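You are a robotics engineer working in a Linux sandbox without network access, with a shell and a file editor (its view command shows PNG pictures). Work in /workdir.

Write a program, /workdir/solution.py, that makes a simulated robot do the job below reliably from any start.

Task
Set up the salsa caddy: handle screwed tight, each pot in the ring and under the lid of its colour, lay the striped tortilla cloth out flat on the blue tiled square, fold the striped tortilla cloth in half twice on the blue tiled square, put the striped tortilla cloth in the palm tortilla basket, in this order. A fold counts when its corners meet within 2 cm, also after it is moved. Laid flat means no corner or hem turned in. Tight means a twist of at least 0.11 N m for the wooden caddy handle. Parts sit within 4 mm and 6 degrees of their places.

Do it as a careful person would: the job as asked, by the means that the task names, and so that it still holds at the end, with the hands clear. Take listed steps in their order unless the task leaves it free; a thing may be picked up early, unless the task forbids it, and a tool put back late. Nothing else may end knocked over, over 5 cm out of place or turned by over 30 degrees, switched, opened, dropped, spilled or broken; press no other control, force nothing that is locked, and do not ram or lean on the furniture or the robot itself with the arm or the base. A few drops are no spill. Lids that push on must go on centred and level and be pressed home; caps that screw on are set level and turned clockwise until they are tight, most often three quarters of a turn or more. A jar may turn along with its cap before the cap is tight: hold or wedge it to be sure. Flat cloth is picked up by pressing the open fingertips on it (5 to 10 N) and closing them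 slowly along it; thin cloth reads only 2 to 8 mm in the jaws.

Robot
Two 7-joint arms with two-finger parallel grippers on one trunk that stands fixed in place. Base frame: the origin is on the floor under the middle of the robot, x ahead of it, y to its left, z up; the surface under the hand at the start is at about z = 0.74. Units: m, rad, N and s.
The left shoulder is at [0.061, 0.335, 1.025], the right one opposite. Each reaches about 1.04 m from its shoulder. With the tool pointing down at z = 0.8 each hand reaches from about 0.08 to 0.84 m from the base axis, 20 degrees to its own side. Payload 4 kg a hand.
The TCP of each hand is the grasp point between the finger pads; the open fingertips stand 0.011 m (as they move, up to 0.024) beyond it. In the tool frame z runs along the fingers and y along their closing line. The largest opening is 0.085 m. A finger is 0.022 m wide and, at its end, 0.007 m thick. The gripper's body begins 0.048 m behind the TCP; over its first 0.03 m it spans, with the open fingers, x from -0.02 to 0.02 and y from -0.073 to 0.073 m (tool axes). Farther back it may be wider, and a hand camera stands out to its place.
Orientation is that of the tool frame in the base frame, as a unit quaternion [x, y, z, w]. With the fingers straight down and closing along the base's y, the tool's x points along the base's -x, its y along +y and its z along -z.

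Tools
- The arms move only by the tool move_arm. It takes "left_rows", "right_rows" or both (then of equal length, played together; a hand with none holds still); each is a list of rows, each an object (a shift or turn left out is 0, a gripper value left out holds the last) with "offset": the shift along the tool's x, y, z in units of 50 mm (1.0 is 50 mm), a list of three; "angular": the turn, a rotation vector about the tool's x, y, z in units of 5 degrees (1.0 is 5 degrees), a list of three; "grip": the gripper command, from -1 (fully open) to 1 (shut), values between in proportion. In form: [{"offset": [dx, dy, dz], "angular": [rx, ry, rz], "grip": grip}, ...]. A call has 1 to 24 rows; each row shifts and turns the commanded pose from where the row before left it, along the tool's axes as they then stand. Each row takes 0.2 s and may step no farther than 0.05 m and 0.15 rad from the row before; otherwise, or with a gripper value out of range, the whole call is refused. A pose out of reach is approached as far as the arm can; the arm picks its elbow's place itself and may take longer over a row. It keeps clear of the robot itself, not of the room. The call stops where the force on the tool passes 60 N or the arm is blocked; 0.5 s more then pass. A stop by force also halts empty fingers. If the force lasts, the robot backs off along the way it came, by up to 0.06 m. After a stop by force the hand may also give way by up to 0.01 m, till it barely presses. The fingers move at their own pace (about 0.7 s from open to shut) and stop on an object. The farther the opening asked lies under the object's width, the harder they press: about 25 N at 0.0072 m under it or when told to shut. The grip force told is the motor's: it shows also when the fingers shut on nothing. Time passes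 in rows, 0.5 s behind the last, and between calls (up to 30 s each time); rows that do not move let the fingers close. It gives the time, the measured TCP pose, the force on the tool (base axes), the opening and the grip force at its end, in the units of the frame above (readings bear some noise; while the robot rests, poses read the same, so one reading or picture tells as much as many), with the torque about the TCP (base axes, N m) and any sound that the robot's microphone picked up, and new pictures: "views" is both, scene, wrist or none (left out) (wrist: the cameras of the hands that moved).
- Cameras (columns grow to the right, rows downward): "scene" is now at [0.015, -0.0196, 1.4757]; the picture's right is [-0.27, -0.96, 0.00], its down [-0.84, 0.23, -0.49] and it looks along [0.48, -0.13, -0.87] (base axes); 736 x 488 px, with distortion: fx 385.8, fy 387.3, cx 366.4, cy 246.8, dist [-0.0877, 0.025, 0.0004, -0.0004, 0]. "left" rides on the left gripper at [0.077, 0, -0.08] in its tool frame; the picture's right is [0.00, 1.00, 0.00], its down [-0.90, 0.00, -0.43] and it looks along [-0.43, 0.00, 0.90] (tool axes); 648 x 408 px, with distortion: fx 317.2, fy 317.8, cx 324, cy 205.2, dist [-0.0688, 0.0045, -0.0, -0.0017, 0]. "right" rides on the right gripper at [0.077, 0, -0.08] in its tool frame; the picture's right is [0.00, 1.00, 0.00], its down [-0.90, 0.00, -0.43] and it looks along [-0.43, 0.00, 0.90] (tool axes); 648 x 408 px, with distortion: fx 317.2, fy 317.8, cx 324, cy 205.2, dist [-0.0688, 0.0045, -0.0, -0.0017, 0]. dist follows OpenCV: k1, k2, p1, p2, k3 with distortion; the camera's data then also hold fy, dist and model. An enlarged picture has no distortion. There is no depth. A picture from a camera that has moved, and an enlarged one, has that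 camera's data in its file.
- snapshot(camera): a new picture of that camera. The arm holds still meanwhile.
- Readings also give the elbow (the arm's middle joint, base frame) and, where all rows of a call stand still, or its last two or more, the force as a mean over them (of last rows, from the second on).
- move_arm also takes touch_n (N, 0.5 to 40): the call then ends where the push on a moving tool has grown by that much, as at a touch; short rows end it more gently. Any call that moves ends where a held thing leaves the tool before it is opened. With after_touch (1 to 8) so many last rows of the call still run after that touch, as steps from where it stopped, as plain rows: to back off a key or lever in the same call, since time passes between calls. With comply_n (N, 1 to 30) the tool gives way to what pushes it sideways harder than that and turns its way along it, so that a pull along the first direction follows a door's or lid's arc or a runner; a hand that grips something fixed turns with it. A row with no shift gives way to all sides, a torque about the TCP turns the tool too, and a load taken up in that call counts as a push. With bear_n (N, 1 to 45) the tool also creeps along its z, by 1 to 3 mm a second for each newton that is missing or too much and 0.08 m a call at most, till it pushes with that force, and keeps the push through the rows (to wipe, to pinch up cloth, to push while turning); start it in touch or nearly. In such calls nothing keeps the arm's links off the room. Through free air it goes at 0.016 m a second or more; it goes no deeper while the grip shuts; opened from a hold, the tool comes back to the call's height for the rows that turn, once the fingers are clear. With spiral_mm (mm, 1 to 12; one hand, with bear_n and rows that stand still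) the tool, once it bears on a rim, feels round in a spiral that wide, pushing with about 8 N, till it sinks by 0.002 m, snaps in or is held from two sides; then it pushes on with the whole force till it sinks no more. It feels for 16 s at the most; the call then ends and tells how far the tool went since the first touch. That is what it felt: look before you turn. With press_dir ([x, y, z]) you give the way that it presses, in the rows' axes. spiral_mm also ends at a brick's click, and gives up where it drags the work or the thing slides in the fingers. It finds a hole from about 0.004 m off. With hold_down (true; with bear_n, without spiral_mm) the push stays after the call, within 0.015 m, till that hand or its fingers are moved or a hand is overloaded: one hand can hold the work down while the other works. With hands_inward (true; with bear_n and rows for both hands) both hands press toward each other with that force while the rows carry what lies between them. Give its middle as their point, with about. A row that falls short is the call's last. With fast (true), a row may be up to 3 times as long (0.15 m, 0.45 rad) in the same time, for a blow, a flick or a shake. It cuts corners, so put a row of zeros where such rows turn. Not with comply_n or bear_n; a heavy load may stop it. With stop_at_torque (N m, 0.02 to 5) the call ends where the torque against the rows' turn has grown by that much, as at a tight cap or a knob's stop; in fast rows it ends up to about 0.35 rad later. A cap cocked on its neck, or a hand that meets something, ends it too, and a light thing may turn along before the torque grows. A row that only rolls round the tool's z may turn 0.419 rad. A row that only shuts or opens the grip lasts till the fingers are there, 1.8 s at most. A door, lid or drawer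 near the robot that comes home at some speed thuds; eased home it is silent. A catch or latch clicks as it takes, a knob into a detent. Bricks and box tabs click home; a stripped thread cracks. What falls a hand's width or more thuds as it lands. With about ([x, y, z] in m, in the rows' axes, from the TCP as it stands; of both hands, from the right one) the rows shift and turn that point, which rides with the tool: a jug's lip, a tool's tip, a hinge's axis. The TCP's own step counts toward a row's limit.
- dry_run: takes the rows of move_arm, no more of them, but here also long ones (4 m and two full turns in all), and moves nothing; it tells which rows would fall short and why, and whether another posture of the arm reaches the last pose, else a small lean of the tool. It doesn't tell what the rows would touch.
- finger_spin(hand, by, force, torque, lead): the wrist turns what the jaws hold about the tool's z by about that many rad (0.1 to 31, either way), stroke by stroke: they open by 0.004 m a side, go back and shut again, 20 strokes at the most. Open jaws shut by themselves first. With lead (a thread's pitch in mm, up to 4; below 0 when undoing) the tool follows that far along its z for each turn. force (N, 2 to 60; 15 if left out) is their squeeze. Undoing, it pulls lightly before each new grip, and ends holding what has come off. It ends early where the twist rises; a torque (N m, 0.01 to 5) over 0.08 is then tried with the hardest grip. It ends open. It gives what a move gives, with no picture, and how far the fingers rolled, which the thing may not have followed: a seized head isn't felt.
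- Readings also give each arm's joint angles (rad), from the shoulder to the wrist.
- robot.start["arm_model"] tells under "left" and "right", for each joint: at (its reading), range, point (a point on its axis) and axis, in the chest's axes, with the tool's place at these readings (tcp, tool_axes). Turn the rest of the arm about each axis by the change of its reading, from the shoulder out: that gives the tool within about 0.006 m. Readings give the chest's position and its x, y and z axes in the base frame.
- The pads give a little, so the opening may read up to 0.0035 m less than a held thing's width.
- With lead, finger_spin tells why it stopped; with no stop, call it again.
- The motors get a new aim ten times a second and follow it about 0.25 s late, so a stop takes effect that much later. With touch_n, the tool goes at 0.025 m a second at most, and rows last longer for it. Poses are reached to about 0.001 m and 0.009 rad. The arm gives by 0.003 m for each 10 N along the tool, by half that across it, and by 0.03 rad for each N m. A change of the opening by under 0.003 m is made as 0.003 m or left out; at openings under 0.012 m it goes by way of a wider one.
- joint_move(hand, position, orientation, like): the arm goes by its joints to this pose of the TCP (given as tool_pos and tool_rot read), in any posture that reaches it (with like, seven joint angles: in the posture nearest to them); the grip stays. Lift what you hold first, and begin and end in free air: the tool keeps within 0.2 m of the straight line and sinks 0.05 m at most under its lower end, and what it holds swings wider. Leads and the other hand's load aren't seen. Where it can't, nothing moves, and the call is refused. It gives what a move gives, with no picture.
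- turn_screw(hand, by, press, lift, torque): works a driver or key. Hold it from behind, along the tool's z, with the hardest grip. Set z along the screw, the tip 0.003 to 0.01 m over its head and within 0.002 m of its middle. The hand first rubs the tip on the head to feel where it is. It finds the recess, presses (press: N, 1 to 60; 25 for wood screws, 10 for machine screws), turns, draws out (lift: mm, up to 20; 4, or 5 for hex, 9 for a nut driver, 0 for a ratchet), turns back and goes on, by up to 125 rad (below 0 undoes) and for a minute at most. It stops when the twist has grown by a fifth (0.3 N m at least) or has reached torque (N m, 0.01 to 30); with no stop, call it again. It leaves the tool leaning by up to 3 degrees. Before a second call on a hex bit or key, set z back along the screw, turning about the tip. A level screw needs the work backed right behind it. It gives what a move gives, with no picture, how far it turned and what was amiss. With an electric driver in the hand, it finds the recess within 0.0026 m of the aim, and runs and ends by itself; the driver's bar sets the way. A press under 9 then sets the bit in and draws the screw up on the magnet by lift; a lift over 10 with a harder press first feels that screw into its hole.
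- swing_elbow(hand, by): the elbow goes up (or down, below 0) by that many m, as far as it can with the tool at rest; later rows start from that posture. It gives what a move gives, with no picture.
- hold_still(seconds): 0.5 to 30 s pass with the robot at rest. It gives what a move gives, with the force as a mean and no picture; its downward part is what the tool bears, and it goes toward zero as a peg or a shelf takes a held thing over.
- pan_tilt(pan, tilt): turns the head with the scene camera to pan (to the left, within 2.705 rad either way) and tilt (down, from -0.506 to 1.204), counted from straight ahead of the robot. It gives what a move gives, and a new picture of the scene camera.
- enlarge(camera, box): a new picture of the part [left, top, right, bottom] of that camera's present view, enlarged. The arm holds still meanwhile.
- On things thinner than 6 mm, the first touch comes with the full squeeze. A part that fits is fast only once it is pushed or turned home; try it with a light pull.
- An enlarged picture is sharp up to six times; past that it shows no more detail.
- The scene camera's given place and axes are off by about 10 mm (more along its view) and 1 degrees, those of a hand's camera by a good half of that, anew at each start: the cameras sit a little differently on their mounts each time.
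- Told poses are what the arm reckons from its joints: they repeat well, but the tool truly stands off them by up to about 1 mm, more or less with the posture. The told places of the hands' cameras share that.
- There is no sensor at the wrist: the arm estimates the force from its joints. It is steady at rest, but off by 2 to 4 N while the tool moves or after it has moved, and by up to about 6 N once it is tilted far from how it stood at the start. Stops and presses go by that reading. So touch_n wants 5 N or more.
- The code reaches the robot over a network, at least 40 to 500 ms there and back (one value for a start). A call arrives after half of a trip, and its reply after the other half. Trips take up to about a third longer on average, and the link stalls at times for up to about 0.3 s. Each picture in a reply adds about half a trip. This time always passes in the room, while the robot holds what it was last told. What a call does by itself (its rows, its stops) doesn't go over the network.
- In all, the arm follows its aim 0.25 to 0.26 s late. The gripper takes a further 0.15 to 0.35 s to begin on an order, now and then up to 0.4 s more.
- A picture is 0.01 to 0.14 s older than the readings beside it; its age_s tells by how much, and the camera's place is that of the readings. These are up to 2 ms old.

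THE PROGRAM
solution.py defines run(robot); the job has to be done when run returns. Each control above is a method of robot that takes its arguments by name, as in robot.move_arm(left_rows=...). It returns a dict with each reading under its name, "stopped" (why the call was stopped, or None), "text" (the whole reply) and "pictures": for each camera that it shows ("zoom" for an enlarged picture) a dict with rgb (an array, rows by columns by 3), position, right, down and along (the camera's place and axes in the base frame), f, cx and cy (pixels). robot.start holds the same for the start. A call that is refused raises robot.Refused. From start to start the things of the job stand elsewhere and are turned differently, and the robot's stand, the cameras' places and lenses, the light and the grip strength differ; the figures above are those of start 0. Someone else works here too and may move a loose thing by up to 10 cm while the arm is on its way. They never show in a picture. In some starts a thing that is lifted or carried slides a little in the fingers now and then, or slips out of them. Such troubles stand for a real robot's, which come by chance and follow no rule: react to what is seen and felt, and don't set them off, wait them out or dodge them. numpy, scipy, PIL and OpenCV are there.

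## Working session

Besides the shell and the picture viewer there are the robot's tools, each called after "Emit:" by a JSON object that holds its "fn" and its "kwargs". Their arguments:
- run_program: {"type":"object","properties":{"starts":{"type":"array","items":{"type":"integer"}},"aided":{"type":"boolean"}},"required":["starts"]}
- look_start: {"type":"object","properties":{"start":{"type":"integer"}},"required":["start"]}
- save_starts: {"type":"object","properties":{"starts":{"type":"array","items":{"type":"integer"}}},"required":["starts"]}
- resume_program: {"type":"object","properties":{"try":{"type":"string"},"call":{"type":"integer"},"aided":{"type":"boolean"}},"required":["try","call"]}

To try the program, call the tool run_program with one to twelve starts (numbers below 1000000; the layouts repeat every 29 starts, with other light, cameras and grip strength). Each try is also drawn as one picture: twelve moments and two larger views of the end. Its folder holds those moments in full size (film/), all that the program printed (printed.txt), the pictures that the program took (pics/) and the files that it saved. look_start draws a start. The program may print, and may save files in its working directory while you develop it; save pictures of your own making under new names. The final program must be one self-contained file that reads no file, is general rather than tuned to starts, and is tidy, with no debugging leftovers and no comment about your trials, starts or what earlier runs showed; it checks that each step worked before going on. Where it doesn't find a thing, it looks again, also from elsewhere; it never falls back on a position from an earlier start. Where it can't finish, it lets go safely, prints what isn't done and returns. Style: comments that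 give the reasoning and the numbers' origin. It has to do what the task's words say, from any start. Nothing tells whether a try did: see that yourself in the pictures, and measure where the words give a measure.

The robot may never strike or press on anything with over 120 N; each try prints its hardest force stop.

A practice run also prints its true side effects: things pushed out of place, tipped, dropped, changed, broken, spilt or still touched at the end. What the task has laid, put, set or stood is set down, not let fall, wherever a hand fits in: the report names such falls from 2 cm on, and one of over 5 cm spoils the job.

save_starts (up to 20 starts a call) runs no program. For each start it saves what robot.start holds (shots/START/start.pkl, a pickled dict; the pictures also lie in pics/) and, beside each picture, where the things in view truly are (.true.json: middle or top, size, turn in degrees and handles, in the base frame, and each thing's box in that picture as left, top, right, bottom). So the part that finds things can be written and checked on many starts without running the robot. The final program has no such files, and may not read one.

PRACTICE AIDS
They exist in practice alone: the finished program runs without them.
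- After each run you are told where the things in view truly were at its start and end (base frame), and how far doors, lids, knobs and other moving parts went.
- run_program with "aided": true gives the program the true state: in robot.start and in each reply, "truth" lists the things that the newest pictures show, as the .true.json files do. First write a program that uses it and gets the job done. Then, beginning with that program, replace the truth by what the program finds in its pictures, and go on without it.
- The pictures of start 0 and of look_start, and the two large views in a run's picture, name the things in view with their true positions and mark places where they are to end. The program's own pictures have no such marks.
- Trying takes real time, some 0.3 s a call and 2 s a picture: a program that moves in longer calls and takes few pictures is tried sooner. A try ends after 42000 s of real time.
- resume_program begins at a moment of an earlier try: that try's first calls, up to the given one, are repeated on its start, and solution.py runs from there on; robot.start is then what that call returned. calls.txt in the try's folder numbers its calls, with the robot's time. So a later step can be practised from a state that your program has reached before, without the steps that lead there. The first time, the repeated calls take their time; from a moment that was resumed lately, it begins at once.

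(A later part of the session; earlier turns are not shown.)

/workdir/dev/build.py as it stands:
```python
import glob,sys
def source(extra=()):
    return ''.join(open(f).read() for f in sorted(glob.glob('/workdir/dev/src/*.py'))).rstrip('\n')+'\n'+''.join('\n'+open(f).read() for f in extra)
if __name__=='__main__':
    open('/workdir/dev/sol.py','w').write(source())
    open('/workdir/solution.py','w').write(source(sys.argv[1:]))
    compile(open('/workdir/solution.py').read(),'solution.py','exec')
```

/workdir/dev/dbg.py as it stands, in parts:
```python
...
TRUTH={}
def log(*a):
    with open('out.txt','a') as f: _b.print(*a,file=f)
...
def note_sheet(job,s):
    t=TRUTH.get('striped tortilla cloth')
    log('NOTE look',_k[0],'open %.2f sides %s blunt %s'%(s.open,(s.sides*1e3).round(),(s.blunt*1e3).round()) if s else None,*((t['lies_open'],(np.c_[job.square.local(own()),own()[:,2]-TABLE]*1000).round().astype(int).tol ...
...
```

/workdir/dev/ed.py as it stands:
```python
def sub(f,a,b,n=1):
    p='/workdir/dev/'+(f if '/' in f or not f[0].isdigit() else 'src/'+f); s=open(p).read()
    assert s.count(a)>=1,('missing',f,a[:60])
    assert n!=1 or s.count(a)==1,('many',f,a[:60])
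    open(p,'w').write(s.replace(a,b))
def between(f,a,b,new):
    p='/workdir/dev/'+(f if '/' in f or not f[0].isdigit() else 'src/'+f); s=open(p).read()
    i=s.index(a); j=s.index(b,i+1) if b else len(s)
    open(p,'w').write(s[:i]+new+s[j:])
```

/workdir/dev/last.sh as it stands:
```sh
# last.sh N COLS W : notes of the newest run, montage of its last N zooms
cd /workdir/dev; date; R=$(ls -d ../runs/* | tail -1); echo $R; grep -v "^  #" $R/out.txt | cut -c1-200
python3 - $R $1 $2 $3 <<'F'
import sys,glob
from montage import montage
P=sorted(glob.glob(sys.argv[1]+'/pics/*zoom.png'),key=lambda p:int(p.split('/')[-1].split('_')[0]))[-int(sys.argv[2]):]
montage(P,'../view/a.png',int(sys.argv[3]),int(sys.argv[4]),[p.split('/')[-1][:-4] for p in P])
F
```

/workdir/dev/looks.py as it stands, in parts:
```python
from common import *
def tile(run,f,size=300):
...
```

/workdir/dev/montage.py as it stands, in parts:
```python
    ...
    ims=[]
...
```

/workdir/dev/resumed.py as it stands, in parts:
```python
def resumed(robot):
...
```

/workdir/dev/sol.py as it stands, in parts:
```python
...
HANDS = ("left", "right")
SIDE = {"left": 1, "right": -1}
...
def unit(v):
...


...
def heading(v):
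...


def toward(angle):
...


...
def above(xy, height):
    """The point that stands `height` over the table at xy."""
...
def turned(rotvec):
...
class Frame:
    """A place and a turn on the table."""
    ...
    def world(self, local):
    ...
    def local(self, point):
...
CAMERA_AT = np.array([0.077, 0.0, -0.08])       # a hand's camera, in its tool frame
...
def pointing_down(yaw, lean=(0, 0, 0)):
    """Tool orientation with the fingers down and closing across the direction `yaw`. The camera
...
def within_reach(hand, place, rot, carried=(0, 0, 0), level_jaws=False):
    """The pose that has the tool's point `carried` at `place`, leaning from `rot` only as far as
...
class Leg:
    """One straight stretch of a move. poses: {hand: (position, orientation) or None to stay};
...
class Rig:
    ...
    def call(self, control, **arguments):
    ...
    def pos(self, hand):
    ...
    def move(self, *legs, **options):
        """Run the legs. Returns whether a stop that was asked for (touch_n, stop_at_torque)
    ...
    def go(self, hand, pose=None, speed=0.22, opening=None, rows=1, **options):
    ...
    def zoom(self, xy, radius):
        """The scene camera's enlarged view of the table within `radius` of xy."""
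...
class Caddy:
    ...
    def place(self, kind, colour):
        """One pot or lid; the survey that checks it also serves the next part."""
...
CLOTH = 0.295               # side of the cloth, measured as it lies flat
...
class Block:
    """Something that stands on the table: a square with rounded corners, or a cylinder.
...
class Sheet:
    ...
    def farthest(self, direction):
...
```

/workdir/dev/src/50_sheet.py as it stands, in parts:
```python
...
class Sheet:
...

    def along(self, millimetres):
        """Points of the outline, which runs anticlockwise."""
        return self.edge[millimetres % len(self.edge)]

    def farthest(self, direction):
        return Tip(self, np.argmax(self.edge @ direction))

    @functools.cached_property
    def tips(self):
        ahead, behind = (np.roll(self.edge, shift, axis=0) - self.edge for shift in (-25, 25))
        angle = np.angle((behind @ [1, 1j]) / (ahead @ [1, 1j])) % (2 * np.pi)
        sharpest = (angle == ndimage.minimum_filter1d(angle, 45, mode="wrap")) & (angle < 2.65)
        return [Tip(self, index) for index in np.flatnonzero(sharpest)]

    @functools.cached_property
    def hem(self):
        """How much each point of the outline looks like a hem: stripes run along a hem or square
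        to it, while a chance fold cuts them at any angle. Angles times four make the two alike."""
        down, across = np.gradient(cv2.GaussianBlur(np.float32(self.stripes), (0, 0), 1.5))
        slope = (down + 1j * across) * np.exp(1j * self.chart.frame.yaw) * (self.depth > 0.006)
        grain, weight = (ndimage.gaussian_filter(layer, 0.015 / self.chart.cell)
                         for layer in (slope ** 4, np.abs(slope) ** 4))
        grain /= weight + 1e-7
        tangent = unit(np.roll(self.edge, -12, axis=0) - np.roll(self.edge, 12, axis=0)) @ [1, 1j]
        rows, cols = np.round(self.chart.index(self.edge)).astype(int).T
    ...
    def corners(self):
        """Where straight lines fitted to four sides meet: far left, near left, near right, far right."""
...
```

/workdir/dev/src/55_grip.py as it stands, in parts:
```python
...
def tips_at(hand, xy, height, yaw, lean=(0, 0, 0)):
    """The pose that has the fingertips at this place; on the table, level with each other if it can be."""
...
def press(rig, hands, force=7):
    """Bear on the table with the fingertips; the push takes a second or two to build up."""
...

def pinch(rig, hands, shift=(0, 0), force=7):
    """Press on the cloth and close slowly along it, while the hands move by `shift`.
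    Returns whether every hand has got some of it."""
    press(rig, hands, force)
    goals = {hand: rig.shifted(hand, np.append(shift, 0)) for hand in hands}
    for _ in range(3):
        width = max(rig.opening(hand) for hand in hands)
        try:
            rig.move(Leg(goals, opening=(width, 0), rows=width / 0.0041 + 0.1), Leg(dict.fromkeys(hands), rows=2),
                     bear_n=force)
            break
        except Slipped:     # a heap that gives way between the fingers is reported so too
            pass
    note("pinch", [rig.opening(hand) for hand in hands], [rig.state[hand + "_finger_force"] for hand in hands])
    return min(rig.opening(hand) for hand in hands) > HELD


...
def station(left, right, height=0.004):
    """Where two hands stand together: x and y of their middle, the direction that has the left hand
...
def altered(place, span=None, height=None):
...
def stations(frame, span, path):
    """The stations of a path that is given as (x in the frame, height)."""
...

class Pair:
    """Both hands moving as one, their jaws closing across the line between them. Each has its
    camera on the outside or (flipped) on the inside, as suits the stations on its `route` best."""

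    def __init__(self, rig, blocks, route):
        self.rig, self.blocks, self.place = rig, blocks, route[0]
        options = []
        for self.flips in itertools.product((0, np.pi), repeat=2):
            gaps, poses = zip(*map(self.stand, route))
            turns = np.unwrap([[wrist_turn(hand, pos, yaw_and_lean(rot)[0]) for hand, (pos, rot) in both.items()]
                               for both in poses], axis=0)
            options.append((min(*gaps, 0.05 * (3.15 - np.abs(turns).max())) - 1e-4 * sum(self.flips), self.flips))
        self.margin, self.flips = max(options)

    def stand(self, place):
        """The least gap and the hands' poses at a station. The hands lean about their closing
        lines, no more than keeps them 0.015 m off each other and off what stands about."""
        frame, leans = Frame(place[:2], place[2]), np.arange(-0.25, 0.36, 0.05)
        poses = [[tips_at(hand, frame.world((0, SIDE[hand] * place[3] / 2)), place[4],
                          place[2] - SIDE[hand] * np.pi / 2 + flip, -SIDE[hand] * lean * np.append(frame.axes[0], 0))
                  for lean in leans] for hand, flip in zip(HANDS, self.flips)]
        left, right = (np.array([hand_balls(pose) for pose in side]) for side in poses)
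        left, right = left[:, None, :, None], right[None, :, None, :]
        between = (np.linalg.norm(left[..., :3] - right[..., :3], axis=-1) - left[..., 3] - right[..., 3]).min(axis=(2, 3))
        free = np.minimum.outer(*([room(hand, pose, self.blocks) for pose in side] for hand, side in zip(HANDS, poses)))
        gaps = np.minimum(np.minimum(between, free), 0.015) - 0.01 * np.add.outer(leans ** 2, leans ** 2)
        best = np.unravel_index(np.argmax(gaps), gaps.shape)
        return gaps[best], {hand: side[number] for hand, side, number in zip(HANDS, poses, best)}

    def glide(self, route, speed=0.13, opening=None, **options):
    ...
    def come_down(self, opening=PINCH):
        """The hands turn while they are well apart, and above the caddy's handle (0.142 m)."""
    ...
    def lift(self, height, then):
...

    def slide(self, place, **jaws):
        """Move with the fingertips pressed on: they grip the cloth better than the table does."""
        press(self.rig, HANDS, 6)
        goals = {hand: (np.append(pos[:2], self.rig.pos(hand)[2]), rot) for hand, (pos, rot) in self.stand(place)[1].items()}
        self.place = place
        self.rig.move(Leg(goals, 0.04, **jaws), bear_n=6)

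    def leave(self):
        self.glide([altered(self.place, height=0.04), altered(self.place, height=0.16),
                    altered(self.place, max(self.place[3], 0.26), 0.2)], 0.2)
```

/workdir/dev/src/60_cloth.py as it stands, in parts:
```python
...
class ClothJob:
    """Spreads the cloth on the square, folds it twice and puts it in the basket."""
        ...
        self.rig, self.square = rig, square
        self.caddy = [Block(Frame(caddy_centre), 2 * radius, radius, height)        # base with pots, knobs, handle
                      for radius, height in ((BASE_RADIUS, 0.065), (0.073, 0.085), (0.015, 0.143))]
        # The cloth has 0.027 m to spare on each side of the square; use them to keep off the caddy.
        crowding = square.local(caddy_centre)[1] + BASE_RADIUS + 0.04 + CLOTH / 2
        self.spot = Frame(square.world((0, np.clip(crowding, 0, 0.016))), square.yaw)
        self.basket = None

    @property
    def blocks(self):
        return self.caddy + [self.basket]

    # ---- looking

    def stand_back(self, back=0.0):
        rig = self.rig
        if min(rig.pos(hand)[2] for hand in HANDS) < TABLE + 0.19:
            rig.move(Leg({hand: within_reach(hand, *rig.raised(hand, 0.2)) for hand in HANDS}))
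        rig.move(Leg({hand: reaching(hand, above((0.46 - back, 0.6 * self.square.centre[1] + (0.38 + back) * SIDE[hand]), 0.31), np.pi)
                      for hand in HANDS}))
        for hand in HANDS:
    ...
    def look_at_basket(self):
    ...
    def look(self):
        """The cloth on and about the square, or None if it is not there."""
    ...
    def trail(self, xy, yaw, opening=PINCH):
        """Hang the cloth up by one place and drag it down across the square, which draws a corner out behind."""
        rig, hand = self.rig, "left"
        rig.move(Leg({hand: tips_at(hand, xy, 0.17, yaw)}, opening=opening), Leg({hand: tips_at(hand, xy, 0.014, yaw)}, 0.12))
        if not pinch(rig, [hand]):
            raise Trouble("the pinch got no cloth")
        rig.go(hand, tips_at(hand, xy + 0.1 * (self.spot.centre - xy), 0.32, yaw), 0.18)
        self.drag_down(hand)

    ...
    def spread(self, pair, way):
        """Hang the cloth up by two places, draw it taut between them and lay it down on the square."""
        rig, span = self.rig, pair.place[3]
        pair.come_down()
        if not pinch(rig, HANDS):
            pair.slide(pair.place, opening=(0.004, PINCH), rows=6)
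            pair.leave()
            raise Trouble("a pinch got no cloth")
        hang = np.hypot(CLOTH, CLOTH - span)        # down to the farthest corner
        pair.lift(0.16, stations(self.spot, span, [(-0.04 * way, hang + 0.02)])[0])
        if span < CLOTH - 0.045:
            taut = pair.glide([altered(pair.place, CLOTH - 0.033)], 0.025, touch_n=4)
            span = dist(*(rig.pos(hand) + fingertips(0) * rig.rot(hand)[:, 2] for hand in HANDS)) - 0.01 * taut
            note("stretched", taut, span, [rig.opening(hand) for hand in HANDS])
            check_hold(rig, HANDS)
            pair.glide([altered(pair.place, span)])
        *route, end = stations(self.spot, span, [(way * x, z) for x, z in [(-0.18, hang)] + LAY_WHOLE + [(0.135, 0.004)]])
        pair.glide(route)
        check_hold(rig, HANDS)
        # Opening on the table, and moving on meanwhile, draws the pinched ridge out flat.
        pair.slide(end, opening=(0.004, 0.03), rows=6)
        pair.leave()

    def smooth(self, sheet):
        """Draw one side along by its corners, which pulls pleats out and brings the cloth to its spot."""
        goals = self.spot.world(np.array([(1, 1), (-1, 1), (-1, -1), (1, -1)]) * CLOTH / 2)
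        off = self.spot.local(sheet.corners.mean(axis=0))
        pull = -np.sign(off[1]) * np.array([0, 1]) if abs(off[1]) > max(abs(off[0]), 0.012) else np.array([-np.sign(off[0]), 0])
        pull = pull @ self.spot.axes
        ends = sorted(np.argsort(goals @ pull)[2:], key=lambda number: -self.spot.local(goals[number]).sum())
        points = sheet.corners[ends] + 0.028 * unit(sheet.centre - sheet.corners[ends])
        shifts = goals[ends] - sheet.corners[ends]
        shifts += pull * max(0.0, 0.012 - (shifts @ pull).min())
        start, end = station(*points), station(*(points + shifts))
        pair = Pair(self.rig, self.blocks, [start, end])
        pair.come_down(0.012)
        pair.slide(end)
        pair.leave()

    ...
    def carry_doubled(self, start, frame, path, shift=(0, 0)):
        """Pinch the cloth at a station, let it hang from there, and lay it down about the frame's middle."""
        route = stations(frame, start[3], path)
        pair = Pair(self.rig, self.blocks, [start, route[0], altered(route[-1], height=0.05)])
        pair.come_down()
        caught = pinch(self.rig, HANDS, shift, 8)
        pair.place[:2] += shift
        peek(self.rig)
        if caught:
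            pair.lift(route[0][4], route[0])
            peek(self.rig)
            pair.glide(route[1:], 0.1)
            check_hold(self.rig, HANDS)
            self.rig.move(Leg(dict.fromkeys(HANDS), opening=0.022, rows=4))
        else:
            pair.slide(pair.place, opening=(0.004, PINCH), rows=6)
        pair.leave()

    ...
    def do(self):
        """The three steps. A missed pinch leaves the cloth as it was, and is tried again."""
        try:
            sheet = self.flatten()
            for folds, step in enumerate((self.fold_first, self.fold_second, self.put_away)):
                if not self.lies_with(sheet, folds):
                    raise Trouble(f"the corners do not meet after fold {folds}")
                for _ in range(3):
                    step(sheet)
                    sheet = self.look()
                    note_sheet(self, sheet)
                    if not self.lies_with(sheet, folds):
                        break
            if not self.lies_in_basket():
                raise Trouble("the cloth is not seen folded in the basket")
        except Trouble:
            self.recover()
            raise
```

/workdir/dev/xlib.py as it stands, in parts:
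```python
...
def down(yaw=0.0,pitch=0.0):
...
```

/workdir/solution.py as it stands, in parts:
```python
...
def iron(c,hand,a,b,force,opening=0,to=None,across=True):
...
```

View /workdir/view/a.png

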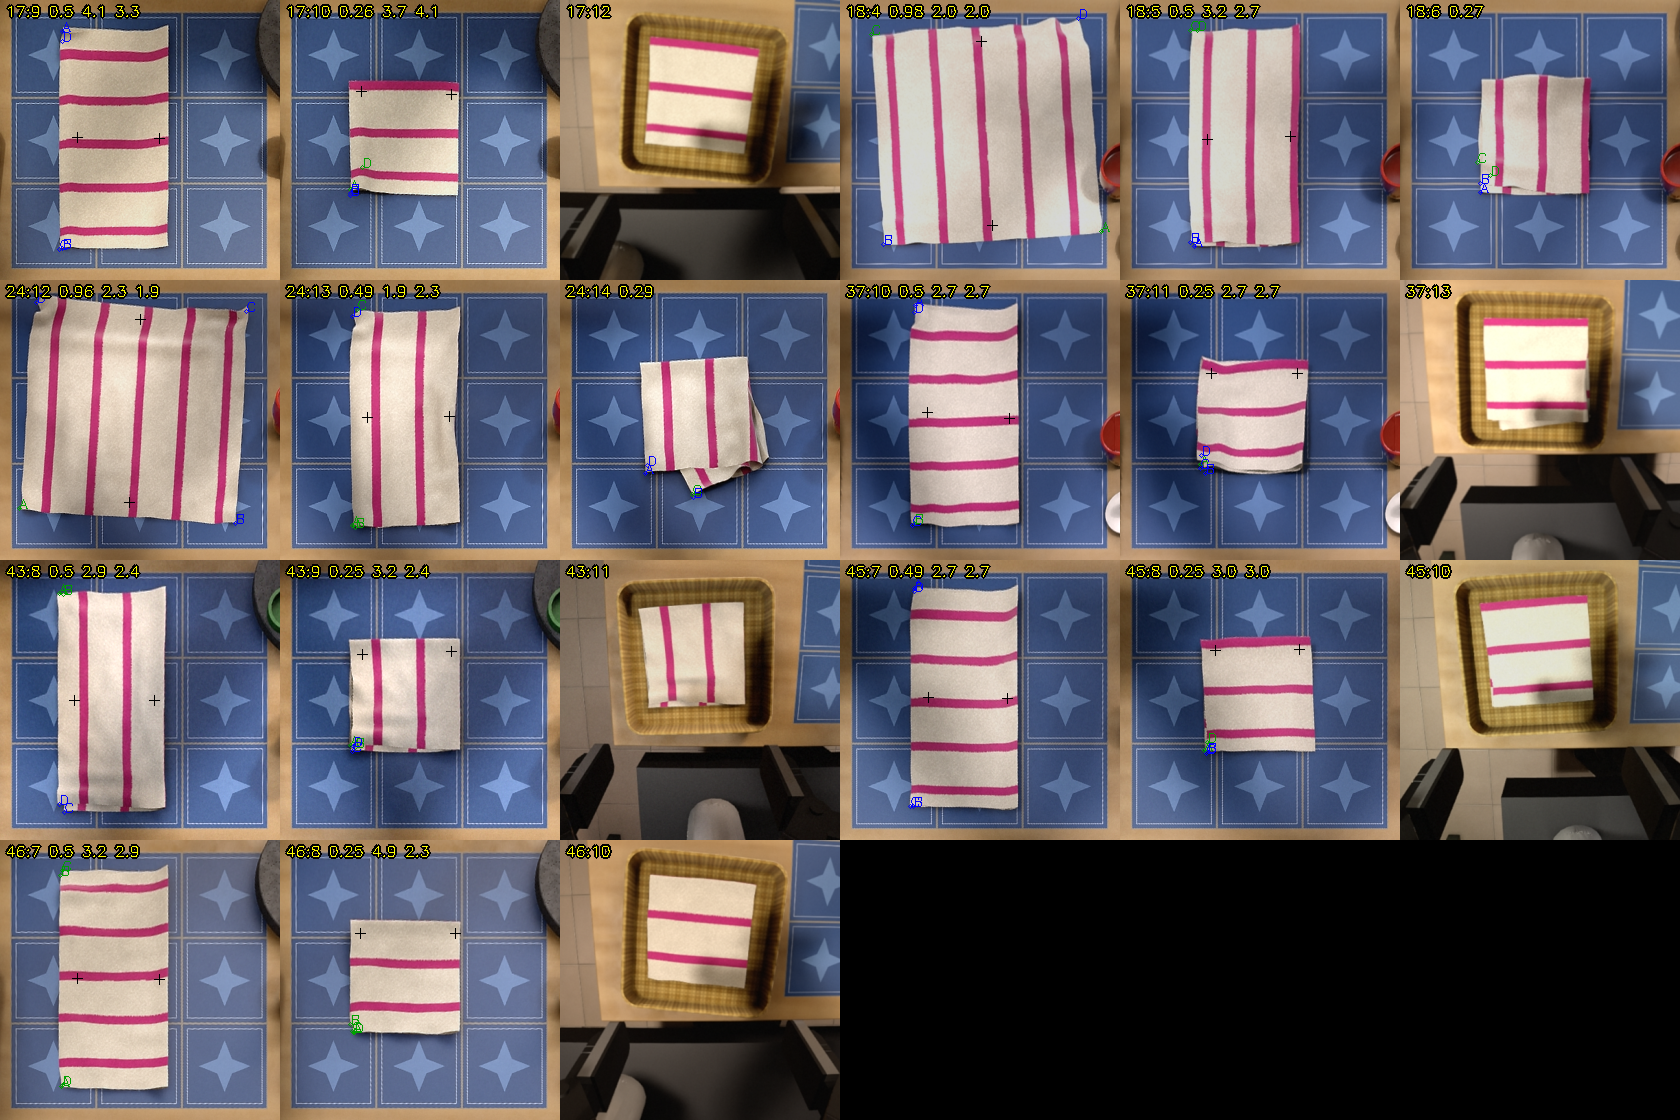

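```bash
cd /workdir/dev && python3 - <<'E'
from ed import *
between('55_grip.py','def pinch(','    for _ in range(3):','''def pinch(rig, goals, force=7):
    """Press on the cloth and close slowly along it, while the hands slide to their goals.
    Returns whether every hand has got some of it."""
    hands = list(goals)
    press(rig, hands, force)
    goals = level_with(rig, goals)
''')
sub('55_grip.py','def pinch(','''def level_with(rig, poses):
    """The poses, at the height at which the hands now bear on the table."""
    return {hand: (np.append(pos[:2], rig.pos(hand)[2]), rot) for hand, (pos, rot) in poses.items()}


def pinch(''')
between('55_grip.py','class Pair:','        options = []','''class Pair:
    """Both hands moving as one, their jaws closing across the line between them, or `along` it.
    Each may be flipped by half a turn, as suits the stations on its `route` best."""

    def __init__(self, rig, blocks, route, along=False):
        self.rig, self.blocks, self.place, self.along = rig, blocks, route[0], along
''')
between('55_grip.py','        frame, leans = Frame(place[:2]','        left, right = (np.array','''        frame, leans = Frame(place[:2], place[2]), np.arange(-0.35, 0.36, 0.05)
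        yaws = place[2] + np.add(self.flips, np.pi if self.along else (-np.pi / 2, np.pi / 2))
        poses = [[tips_at(hand, frame.world((0, SIDE[hand] * place[3] / 2)), place[4], yaw, lean * pointing_down(yaw)[:, 1])
                  for lean in leans] for hand, yaw in zip(HANDS, yaws)]
''')
between('55_grip.py','    def slide(','    def leave','''    def pinch(self, place, force=7):
        self.place = place
        return pinch(self.rig, self.stand(place)[1], force)

    def slide(self, place, force=6, **jaws):
        """Move with the fingertips pressed on: they grip the cloth better than the table does."""
        press(self.rig, HANDS, force)
        self.place = place
        self.rig.move(Leg(level_with(self.rig, self.stand(place)[1]), 0.04, **jaws), bear_n=force)

''')
sub('60_cloth.py','if not pinch(rig, [hand]):','if not pinch(rig, {hand: tips_at(hand, xy, 0, yaw)}):')
sub('60_cloth.py','if not pinch(rig, HANDS):','if not pair.pinch(pair.place):')
sub('60_cloth.py','''        caught = pinch(self.rig, HANDS, shift, 8)
        pair.place[:2] += shift
''','''        caught = pair.pinch(start + [*shift, 0, 0, 0], 8)
''')
sub('60_cloth.py','''        return self.caddy + [self.basket]''','''        """What the hands must keep off: also all that stands 0.055 m or more behind the square."""
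        return self.caddy + [self.basket, Block(Frame(self.square.world((0.53, 0)), self.square.yaw), 0.6, 0, 0.27)]''')
E
cat > z9.py <<'E'
def tips4(c,s): return [s.farthest(unit(k-s.centre)).point for k in s.corners]
def relay(c,s,side,inset=.033,opening=.04,deep=.012):
    T=tips4(c,s); a,b={'far':(T[0],T[3]),'left':(T[1],T[0]),'right':(T[3],T[2])}[side]
    st=station(a,b); whole=st[3]; st[:2]-=deep*toward(st[2]); st[3]-=2*inset; span=st[3]-opening+.004
    route=stations(c.spot,span,[(-.04,.33),(-.17,.3),(-.08,.25),(.03,.12),(.115,.025),(.125,.004)])
    pair=Pair(c.rig,c.blocks,[st,route[1],route[-1]],True)
    pair.come_down(opening); pair.pinch(altered(st,span))
    pair.lift(.16,route[0]); c.rig.zoom(c.square.centre,.3); pair.glide(route[1:]); c.rig.zoom(c.square.centre,.3)
    end=stations(c.spot,CLOTH-2*inset+.008,[(.135,.004)])[0]
    pair.slide(end,8,opening=(.004,opening),rows=8); pair.leave()
def run(robot):
    rig,sq=resumed(robot)
    try:
        c=ClothJob(rig,sq,np.array(TRUTH['stone caddy base']['centre'][:2]))
        s=c.look(); note_sheet(c,s); c.look_at_basket()
        for side,inset,op in (('right',.033,.04),('right',.027,.03),('far',.033,.04)):
            relay(c,s,side,inset,op); s=c.look(); note_sheet(c,s)
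    except Exception: log(_tb.format_exc())
E
python3 build.py dbg.py resumed.py z9.py && python3 t_mock.py 019_start47 '[4,4,4,4]' | cut -c1-150 | tail -14
```

```text
NOTE look 1 open 0.93 sides [287. 289. 281. 280.] blunt [16.  5.  7.  5.] 0.93 [[-145, 167, 1], [136, 143, 13], [138, -125, 1], [-139, -121, 1]]
NOTE pair [ 0.5147 -0.1809 -1.584   0.2037  0.004 ] (0, 0) 0.0146
NOTE pinch [0.002, 0.002] [0, 0]
NOTE lifted [0.002, 0.002]
NOTE look 2 open 0.93 sides [287. 289. 281. 280.] blunt [16.  5.  7.  5.] 0.93 [[-145, 167, 1], [136, 143, 13], [138, -125, 1], [-139, -121, 1]]
NOTE pair [ 0.5147 -0.1809 -1.584   0.2157  0.004 ] (0, 0) 0.0146
NOTE pinch [0.002, 0.002] [0, 0]
NOTE lifted [0.002, 0.002]
NOTE look 3 open 0.93 sides [287. 289. 281. 280.] blunt [16.  5.  7.  5.] 0.93 [[-145, 167, 1], [136, 143, 13], [138, -125, 1], [-139, -121, 1]]
NOTE pair [ 0.6431 -0.0689 -0.0456  0.1847  0.004 ] (3.141592653589793, 0) 0.014
NOTE pinch [0.002, 0.002] [0, 0]
NOTE lifted [0.002, 0.002]
NOTE look 4 open 0.93 sides [287. 289. 281. 280.] blunt [16.  5.  7.  5.] 0.93 [[-145, 167, 1], [136, 143, 13], [138, -125, 1], [-139, -121, 1]]
```

Emit:
{"fn": "resume_program", "kwargs": {"try": "019_start47", "call": 80, "aided": true}}

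```text
start 47: the program ran to its end; ended at 228 s after 18 calls; force stops 0; side effects: none; picture: runs/022_start47/film.png
truly, at the start (base frame, m): stone caddy base middle [0.658, -0.358, 0.756], turned 92.0 degrees; red salsa pot middle [0.455, -0.256, 0.765], turned -4.0 degrees; red pot lid middle [0.373, -0.584, 0.761], turned -153.0 degrees; green salsa pot middle [0.499, -0.383, 0.769], turned 38.0 degrees; green pot lid middle [0.346, -0.379, 0.763], turned 87.0 degrees; white cream pot middle [0.395, -0.47, 0.769], turned -126.0 degrees; white pot lid middle [0.37, -0.291, 0.763], turned 167.0 degrees; wooden caddy handle middle [0.455, -0.545, 0.81], turned -90.0 degrees; striped tortilla cloth middle [0.707, 0.329, 0.756], its own corners [[0.773, 0.249, 0.741], [0.765, 0.332, 0.744], [0.699, 0.348, 0.766], [0.747, 0.293, 0.77]], 21% lying open; blue tiled square top [0.515, -0.07, 0.74], turned 90.0 degrees; tortilla basket top [0.446, 0.239, 0.745], turned -95.0 degrees; palm tortilla basket middle [0.446, 0.239, 0.76], turned -95.0 degrees; purple prep board middle [0.425, -0.425, 0.744], turned -90.0 degrees
truly, at the end (base frame, m): stone caddy base middle [0.658, -0.358, 0.756], turned 92.0 degrees; red salsa pot middle [0.455, -0.256, 0.765], turned -4.0 degrees; red pot lid middle [0.373, -0.584, 0.761], turned -153.0 degrees; green salsa pot middle [0.499, -0.383, 0.769], turned 38.0 degrees; green pot lid middle [0.346, -0.379, 0.763], turned 87.0 degrees; white cream pot middle [0.395, -0.47, 0.769], turned -126.0 degrees; white pot lid middle [0.37, -0.291, 0.763], turned 167.0 degrees; wooden caddy handle middle [0.455, -0.545, 0.81], turned -90.0 degrees; striped tortilla cloth middle [0.531, -0.076, 0.747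], its own corners [[0.421, -0.217, 0.741], [0.429, 0.022, 0.758], [0.661, 0.052, 0.741], [0.64, -0.138, 0.744]], 70% lying open; blue tiled square top [0.515, -0.07, 0.74], turned 90.0 degrees; tortilla basket top [0.446, 0.239, 0.745], turned -95.0 degrees; caddy leaflet middle [0.897, -0.24, 0.873], turned -91.0 degrees; palm tortilla basket middle [0.446, 0.239, 0.76], turned -95.0 degrees; purple prep board middle [0.425, -0.425, 0.744], turned -90.0 degrees
```

```bash
bash /workdir/dev/last.sh 9 3 480
```

```text
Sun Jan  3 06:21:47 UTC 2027
../runs/022_start47
NOTE look 1 open 0.93 sides [287. 289. 280. 280.] blunt [17.  5.  7.  5.] 0.93 [[-145, 167, 1], [136, 143, 13], [138, -125, 1], [-139, -121, 1]]
NOTE basket 0.1712 [0.447  0.2373] -0.1047
NOTE pair [ 0.5151 -0.1808 -1.58    0.2037  0.004 ] (0, 0) 0.0146
NOTE pinch [0.0021, 0.0021] [25.9, 20.8]
NOTE lifted [0.0021, 0.0021]
Traceback (most recent call last):
  File "solution.py", line 1768, in run
    relay(c,s,side,inset,op); s=c.look(); note_sheet(c,s)
    ~~~~~^^^^^^^^^^^^^^^^^^^
  File "solution.py", line 1761, in relay
    pair.slide(end,8,opening=(.004,opening),rows=8); pair.leave()
                                                     ~~~~~~~~~~^^
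  File "solution.py", line 1357, in leave
    self.glide([altered(self.place, height=0.04), altered(self.place, height=0.16),
    ~~~~~~~~~~^^^^^^^^^^^^^^^^^^^^^^^^^^^^^^^^^^^^^^^^^^^^^^^^^^^^^^^^^^^^^^^^^^^^^
  File "solution.py", line 1330, in glide
    return self.rig.move(*legs, **options)
           ~~~~~~~~~~~~~^^^^^^^^^^^^^^^^^^
  File "solution.py", line 440, in move
    raise (Slipped if "left the tool" in reply["stopped"] else Trouble)(reply["stopped"])
<run_path>.Slipped: stopped in row 3 (left hand): the held thing left the tool; the commanded pose is now the measured one
```

View /workdir/view/a.png

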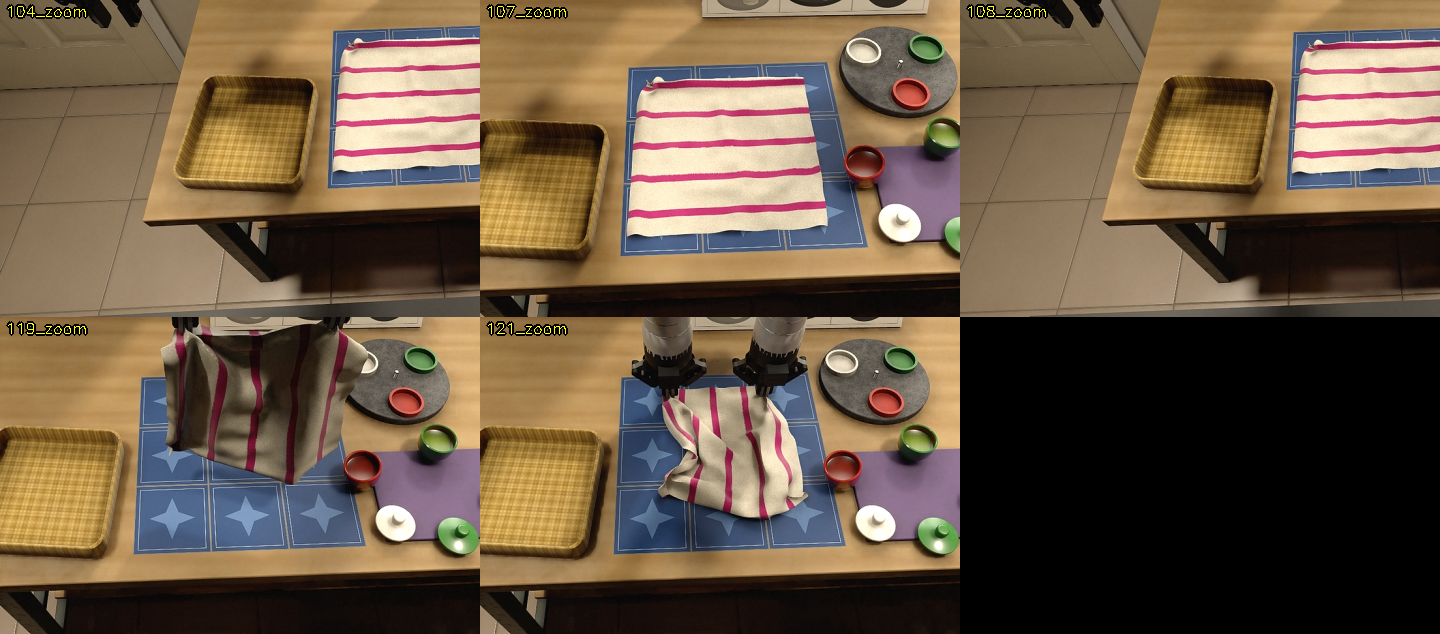

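```bash
cd /workdir/dev && python3 - <<'E'
from ed import *
between('55_grip.py','class Pair:','        options = []','''class Pair:
    """Both hands moving as one, their jaws closing across the line between them. Each has its
    camera on the outside or (flipped) on the inside, as suits the stations on its `route` best."""

    def __init__(self, rig, blocks, route):
        self.rig, self.blocks, self.place = rig, blocks, route[0]
''')
sub('55_grip.py','np.pi if self.along else (-np.pi / 2, np.pi / 2)','(-np.pi / 2, np.pi / 2)')
between('55_grip.py','    def leave',None,'''    def leave(self):
        for place in (altered(self.place, height=0.04), altered(self.place, height=0.16),
                      altered(self.place, max(self.place[3], 0.26), 0.2)):
            try:
                self.glide([place], 0.2)
            except Slipped:     # open fingers that come off the cloth can be reported so too
                self.glide([place], 0.2)


''')
E
cat > z9.py <<'E'
def tips4(c,s): return [s.farthest(unit(k-s.centre)).point for k in s.corners]
def relay(c,s,side,deep,back,opening=.04,inset=.018):
    T=tips4(c,s); a,b={'far':(T[0],T[3]),'left':(T[1],T[0]),'right':(T[3],T[2])}[side]
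    st=station(a,b); st[:2]-=deep*toward(st[2]); st[3]-=2*inset; span=st[3]
    x=CLOTH/2-deep-opening/2-.01
    route=stations(c.spot,span,[(-.04,.33),(-.19,.29),(-.18,x+.17),(-.09,x+.13),(x-.03,.055),(x,.025),(x-back,.004)])
    pair=Pair(c.rig,c.blocks,[st,route[1],route[-1]])
    pair.come_down(opening); pair.pinch(st)
    pair.lift(.16,route[0]); pair.glide(route[1:-1]); c.rig.call('enlarge',camera='left',box=[124,140,524,408]); pair.glide(route[-1:]); c.rig.call('enlarge',camera='left',box=[124,140,524,408])
    end=stations(c.spot,CLOTH-2*inset+.008,[(CLOTH/2-deep+.003,.004)])[0]
    pair.slide(end,8,opening=(.004,opening),rows=8); pair.leave()
def run(robot):
    rig,sq=resumed(robot)
    try:
        c=ClothJob(rig,sq,np.array(TRUTH['stone caddy base']['centre'][:2]))
        s=c.look(); note_sheet(c,s); c.look_at_basket()
        for side,deep,back in (('right',.03,.012),('right',.038,.02),('right',.03,.0)):
            relay(c,s,side,deep,back); s=c.look(); note_sheet(c,s)
    except Exception: log(_tb.format_exc())
E
python3 build.py dbg.py resumed.py z9.py && python3 t_mock.py 019_start47 '[4,4,4,4]' | cut -c1-150 | tail -2
```

```text
NOTE look 4 open 0.93 sides [287. 289. 281. 280.] blunt [16.  5.  7.  5.] 0.93 [[-145, 167, 1], [136, 143, 13], [138, -125, 1], [-139, -121, 1]]
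```

Emit:
{"fn": "resume_program", "kwargs": {"try": "019_start47", "call": 80, "aided": true}}

```text
start 47: the program ran to its end; ended at 342 s after 66 calls; force stops 0; side effects: none; picture: runs/023_start47/film.png
truly, at the start (base frame, m): stone caddy base middle [0.658, -0.358, 0.756], turned 92.0 degrees; red salsa pot middle [0.455, -0.256, 0.765], turned -4.0 degrees; red pot lid middle [0.373, -0.584, 0.761], turned -153.0 degrees; green salsa pot middle [0.499, -0.383, 0.769], turned 38.0 degrees; green pot lid middle [0.346, -0.379, 0.763], turned 87.0 degrees; white cream pot middle [0.395, -0.47, 0.769], turned -126.0 degrees; white pot lid middle [0.37, -0.291, 0.763], turned 167.0 degrees; wooden caddy handle middle [0.455, -0.545, 0.81], turned -90.0 degrees; striped tortilla cloth middle [0.707, 0.329, 0.756], its own corners [[0.773, 0.249, 0.741], [0.765, 0.332, 0.744], [0.699, 0.348, 0.766], [0.747, 0.293, 0.77]], 21% lying open; blue tiled square top [0.515, -0.07, 0.74], turned 90.0 degrees; tortilla basket top [0.446, 0.239, 0.745], turned -95.0 degrees; palm tortilla basket middle [0.446, 0.239, 0.76], turned -95.0 degrees; purple prep board middle [0.425, -0.425, 0.744], turned -90.0 degrees
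truly, at the end (base frame, m): stone caddy base middle [0.658, -0.358, 0.756], turned 92.0 degrees; red salsa pot middle [0.455, -0.256, 0.765], turned -4.0 degrees; red pot lid middle [0.373, -0.584, 0.761], turned -153.0 degrees; green salsa pot middle [0.499, -0.383, 0.769], turned 38.0 degrees; green pot lid middle [0.346, -0.379, 0.763], turned 87.0 degrees; white cream pot middle [0.395, -0.47, 0.769], turned -126.0 degrees; white pot lid middle [0.37, -0.291, 0.763], turned 167.0 degrees; wooden caddy handle middle [0.455, -0.545, 0.81], turned -90.0 degrees; striped tortilla cloth middle [0.524, -0.093, 0.743], its own corners [[0.6, 0.041, 0.741], [0.671, -0.226, 0.756], [0.383, -0.242, 0.741], [0.404, 0.023, 0.749]], 89% lying open; blue tiled square top [0.515, -0.07, 0.74], turned 90.0 degrees; tortilla basket top [0.446, 0.239, 0.745], turned -95.0 degrees; purple prep board middle [0.425, -0.425, 0.744], turned -90.0 degrees; palm tortilla basket middle [0.446, 0.239, 0.76], turned -95.0 degrees
```

```bash
bash /workdir/dev/last.sh 9 3 480
```

```text
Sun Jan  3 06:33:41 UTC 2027
../runs/023_start47
NOTE look 1 open 0.93 sides [286. 290. 281. 280.] blunt [17.  5.  7.  5.] 0.93 [[-145, 167, 1], [136, 143, 13], [138, -125, 1], [-139, -121, 1]]
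NOTE basket 0.1712 [0.447  0.2373] -0.1047
NOTE pair [ 0.5153 -0.1628 -1.5801  0.2337  0.004 ] (0, 3.141592653589793) 0.0147
NOTE pinch [0.0024, 0.0021] [14.6, 18.0]
NOTE lifted [0.0021, 0.0021]
NOTE look 2 open 0.97 sides [287. 287. 288. 294.] blunt [ 3. 14.  4.  2.] 0.96 [[-148, -154, 1], [-138, 127, 19], [145, 146, 1], [146, -149, 1]]
NOTE pair [ 0.5111 -0.1827 -1.556   0.2508  0.004 ] (0, 3.141592653589793) 0.0147
NOTE pinch [0.0021, 0.0021] [18.4, 17.7]
NOTE lifted [0.0021, 0.0021]
NOTE look 3 open 0.90 sides [268. 289. 274. 290.] blunt [10.  2. 21.  5.] 0.91 [[146, -144, 1], [-117, -118, 20], [-118, 165, 1], [138, 137, 1]]
NOTE pair [ 0.5351 -0.1735 -1.6432  0.2128  0.004 ] (0, 3.141592653589793) 0.0147
NOTE pinch [0.0053, 0.0021] [4.8, 35.0]
NOTE lifted [0.0018, 0.0021]
NOTE look 4 open 0.89 sides [252. 290. 293. 285.] blunt [11. 27.  3.  7.] 0.89 [[85, 112, 1], [156, -155, 16], [-132, -171, 1], [-111, 94, 9]]
```

View /workdir/view/a.png

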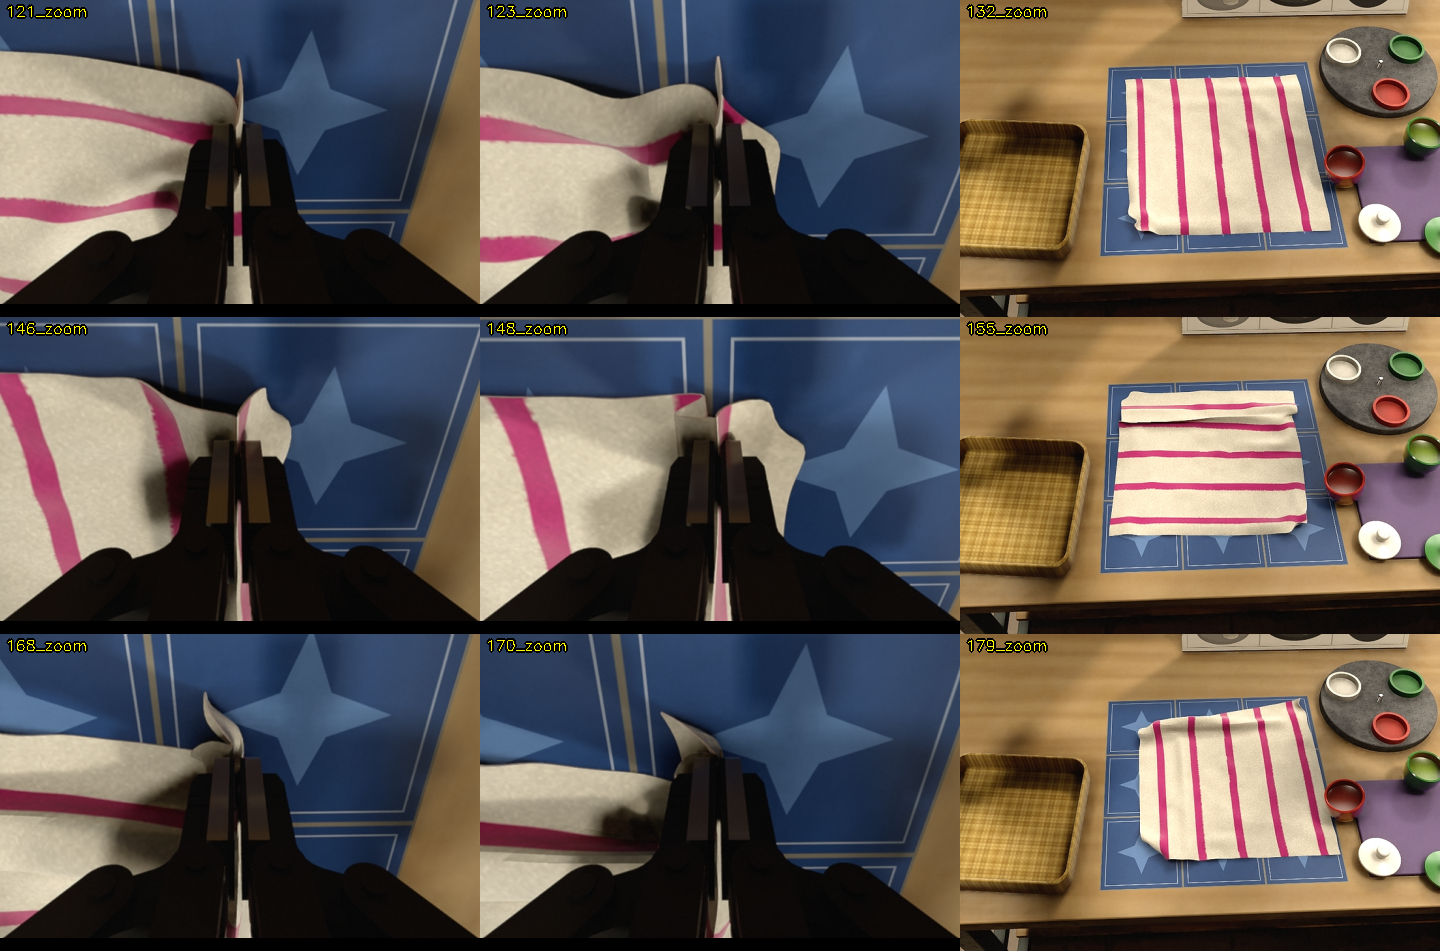

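```bash
cd /workdir/dev && python3 - <<'E'
from ed import *
sub('55_grip.py','    def leave(self):','''    def stroke(self, hand, place):
        """One hand strokes along the cloth to its place at a station, while the other pins it down.
        A kink takes about 5 N to pull out, and the fingertips pull with half the force they press with."""
        rig, other = self.rig, HANDS[hand == "left"]
        press(rig, [other], 26)
        rig.go(other, rows=2, bear_n=26, hold_down=True)
        press(rig, [hand], 12)
        self.place = place
        rig.go(hand, level_with(rig, self.stand(place)[1])[hand], 0.03, bear_n=12)

    def leave(self):''')
sub('50_sheet.py','''    @property
    def blunt(self):
        """How far the outline stays short of each corner: 0.004 at a whole one, more at one turned in."""
        return np.linalg.norm(self.corners[:, None] - self.edge, axis=-1).min(axis=1)
''','''    @functools.cached_property
    def ends(self):
        """The points of the outline that lie nearest to the corners."""
        return self.edge[np.linalg.norm(self.corners[:, None] - self.edge, axis=-1).argmin(axis=1)]

    @property
    def blunt(self):
        """How far the outline stays short of each corner: 0.004 at a whole one, more at one turned in."""
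        return np.linalg.norm(self.corners - self.ends, axis=1)
''')
sub('60_cloth.py','    def smooth(self','''    def iron(self, sheet, pinned, loose):
        """Pin one corner down and stroke along the hem over the next, which pulls out pleats and kinks."""
        along = unit(sheet.corners[loose] - sheet.corners[pinned])
        inward = toward(heading(along) + (np.pi / 2 if (loose - pinned) % 4 == 1 else -np.pi / 2))
        pin = sheet.corners[pinned] + 0.03 * along + 0.014 * inward
        first = sheet.corners[loose] - 0.06 * along + 0.008 * inward
        last = sheet.corners[pinned] + (CLOTH + 0.014) * along + 0.008 * inward
        hand = "left" if along @ self.square.axes[1] + 0.3 * (self.square.local(last).prod() > 0) > 0.15 else "right"
        start, end = (station(*(point, pin)[::SIDE[hand]]) for point in (first, last))
        pair = Pair(self.rig, self.blocks, [start, end])
        pair.come_down(0)
        pair.stroke(hand, end)
        pair.leave()

    def smooth(self''')
E
cat > z8.py <<'E'
def closeup(rig,hand,xy,yaw,lean=0.6,h=0.16):
    rot=pointing_down(yaw)@turned([0,-lean+0.44,0])
    along=rot@[-0.43,0,0.9]
    eye=above(xy,0)-along*h/ -along[2]
    rig.look({hand:within_reach(hand,eye,rot,CAMERA_AT)})
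    rig.call('enlarge',camera=hand,box=[214,132,434,278])
def run(robot):
    rig,sq=resumed(robot)
    try:
        c=ClothJob(rig,sq,np.array(TRUTH['stone caddy base']['centre'][:2]))
        s=c.look(); note_sheet(c,s); c.look_at_basket()
        for a,b in ((3,0),(1,0),(2,3)):
            c.iron(s,a,b); s=c.look(); note_sheet(c,s)
    except Exception: log(_tb.format_exc())
E
python3 build.py dbg.py resumed.py z8.py && python3 t_mock.py 019_start47 '[4,4,4,4]' | cut -c1-150 | grep -v look
```

```text
0.5865521430969238
NOTE pair [ 0.6433 -0.0718 -0.0355  0.1901  0.004 ] (0, 0) 0.015
NOTE pair [ 0.4962  0.0786 -1.5808  0.1968  0.004 ] (3.141592653589793, 0) 0.0081
NOTE pair [ 0.4986 -0.1846  1.531   0.1906  0.004 ] (0, 3.141592653589793) 0.009
```

Emit:
{"fn": "resume_program", "kwargs": {"try": "019_start47", "call": 80, "aided": true}}

```text
start 47: the program ran to its end; ended at 218 s after 16 calls; force stops 0; side effects: none; picture: runs/024_start47/film.png
truly, at the start (base frame, m): stone caddy base middle [0.658, -0.358, 0.756], turned 92.0 degrees; red salsa pot middle [0.455, -0.256, 0.765], turned -4.0 degrees; red pot lid middle [0.373, -0.584, 0.761], turned -153.0 degrees; green salsa pot middle [0.499, -0.383, 0.769], turned 38.0 degrees; green pot lid middle [0.346, -0.379, 0.763], turned 87.0 degrees; white cream pot middle [0.395, -0.47, 0.769], turned -126.0 degrees; white pot lid middle [0.37, -0.291, 0.763], turned 167.0 degrees; wooden caddy handle middle [0.455, -0.545, 0.81], turned -90.0 degrees; striped tortilla cloth middle [0.707, 0.329, 0.756], its own corners [[0.773, 0.249, 0.741], [0.765, 0.332, 0.744], [0.699, 0.348, 0.766], [0.747, 0.293, 0.77]], 21% lying open; blue tiled square top [0.515, -0.07, 0.74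], turned 90.0 degrees; tortilla basket top [0.446, 0.239, 0.745], turned -95.0 degrees; palm tortilla basket middle [0.446, 0.239, 0.76], turned -95.0 degrees; purple prep board middle [0.425, -0.425, 0.744], turned -90.0 degrees
truly, at the end (base frame, m): stone caddy base middle [0.658, -0.358, 0.756], turned 92.0 degrees; red salsa pot middle [0.455, -0.256, 0.765], turned -4.0 degrees; red pot lid middle [0.373, -0.584, 0.761], turned -153.0 degrees; green salsa pot middle [0.499, -0.383, 0.769], turned 38.0 degrees; green pot lid middle [0.346, -0.379, 0.763], turned 87.0 degrees; white cream pot middle [0.395, -0.47, 0.769], turned -126.0 degrees; white pot lid middle [0.37, -0.291, 0.763], turned 167.0 degrees; wooden caddy handle middle [0.455, -0.545, 0.81], turned -90.0 degrees; striped tortilla cloth middle [0.522, -0.046, 0.742], its own corners [[0.378, 0.104, 0.741], [0.657, 0.074, 0.754], [0.665, -0.192, 0.741], [0.382, -0.185, 0.741]], 94% lying open; blue tiled square top [0.515, -0.07, 0.74], turned 90.0 degrees; tortilla basket top [0.446, 0.239, 0.745], turned -95.0 degrees; purple prep board middle [0.425, -0.425, 0.744], turned -90.0 degrees; palm tortilla basket middle [0.446, 0.239, 0.76], turned -95.0 degrees
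```

```bash
bash /workdir/dev/last.sh 3 3 480; cd /workdir/dev; python3 lk.py 4 360 024 47:1-4
```

```text
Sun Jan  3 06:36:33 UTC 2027
../runs/024_start47
NOTE look 1 open 0.93 sides [287. 289. 280. 280.] blunt [17.  5.  7.  5.] 0.93 [[-145, 167, 1], [136, 143, 13], [138, -125, 1], [-139, -121, 1]]
NOTE basket 0.1713 [0.447  0.2373] -0.1047
NOTE pair [ 0.6433 -0.0718 -0.0363  0.1901  0.004 ] (0, 0) 0.015
NOTE look 2 open 0.94 sides [286. 293. 281. 281.] blunt [16.  9.  6.  4.] 0.94 [[-137, 175, 1], [142, 145, 14], [150, -121, 1], [-133, -114, 1]]
NOTE pair [ 0.5031  0.0867 -1.6254  0.196   0.004 ] (3.141592653589793, 0) -0.0027
Traceback (most recent call last):
  File "solution.py", line 1797, in run
    c.iron(s,a,b); s=c.look(); note_sheet(c,s)
    ~~~~~~^^^^^^^
  File "solution.py", line 1551, in iron
    pair.come_down(0)
    ~~~~~~~~~~~~~~^^^
  File "solution.py", line 1341, in come_down
    raise Trouble("there is no room for the hands at the cloth")
<run_path>.Trouble: there is no room for the hands at the cloth
```

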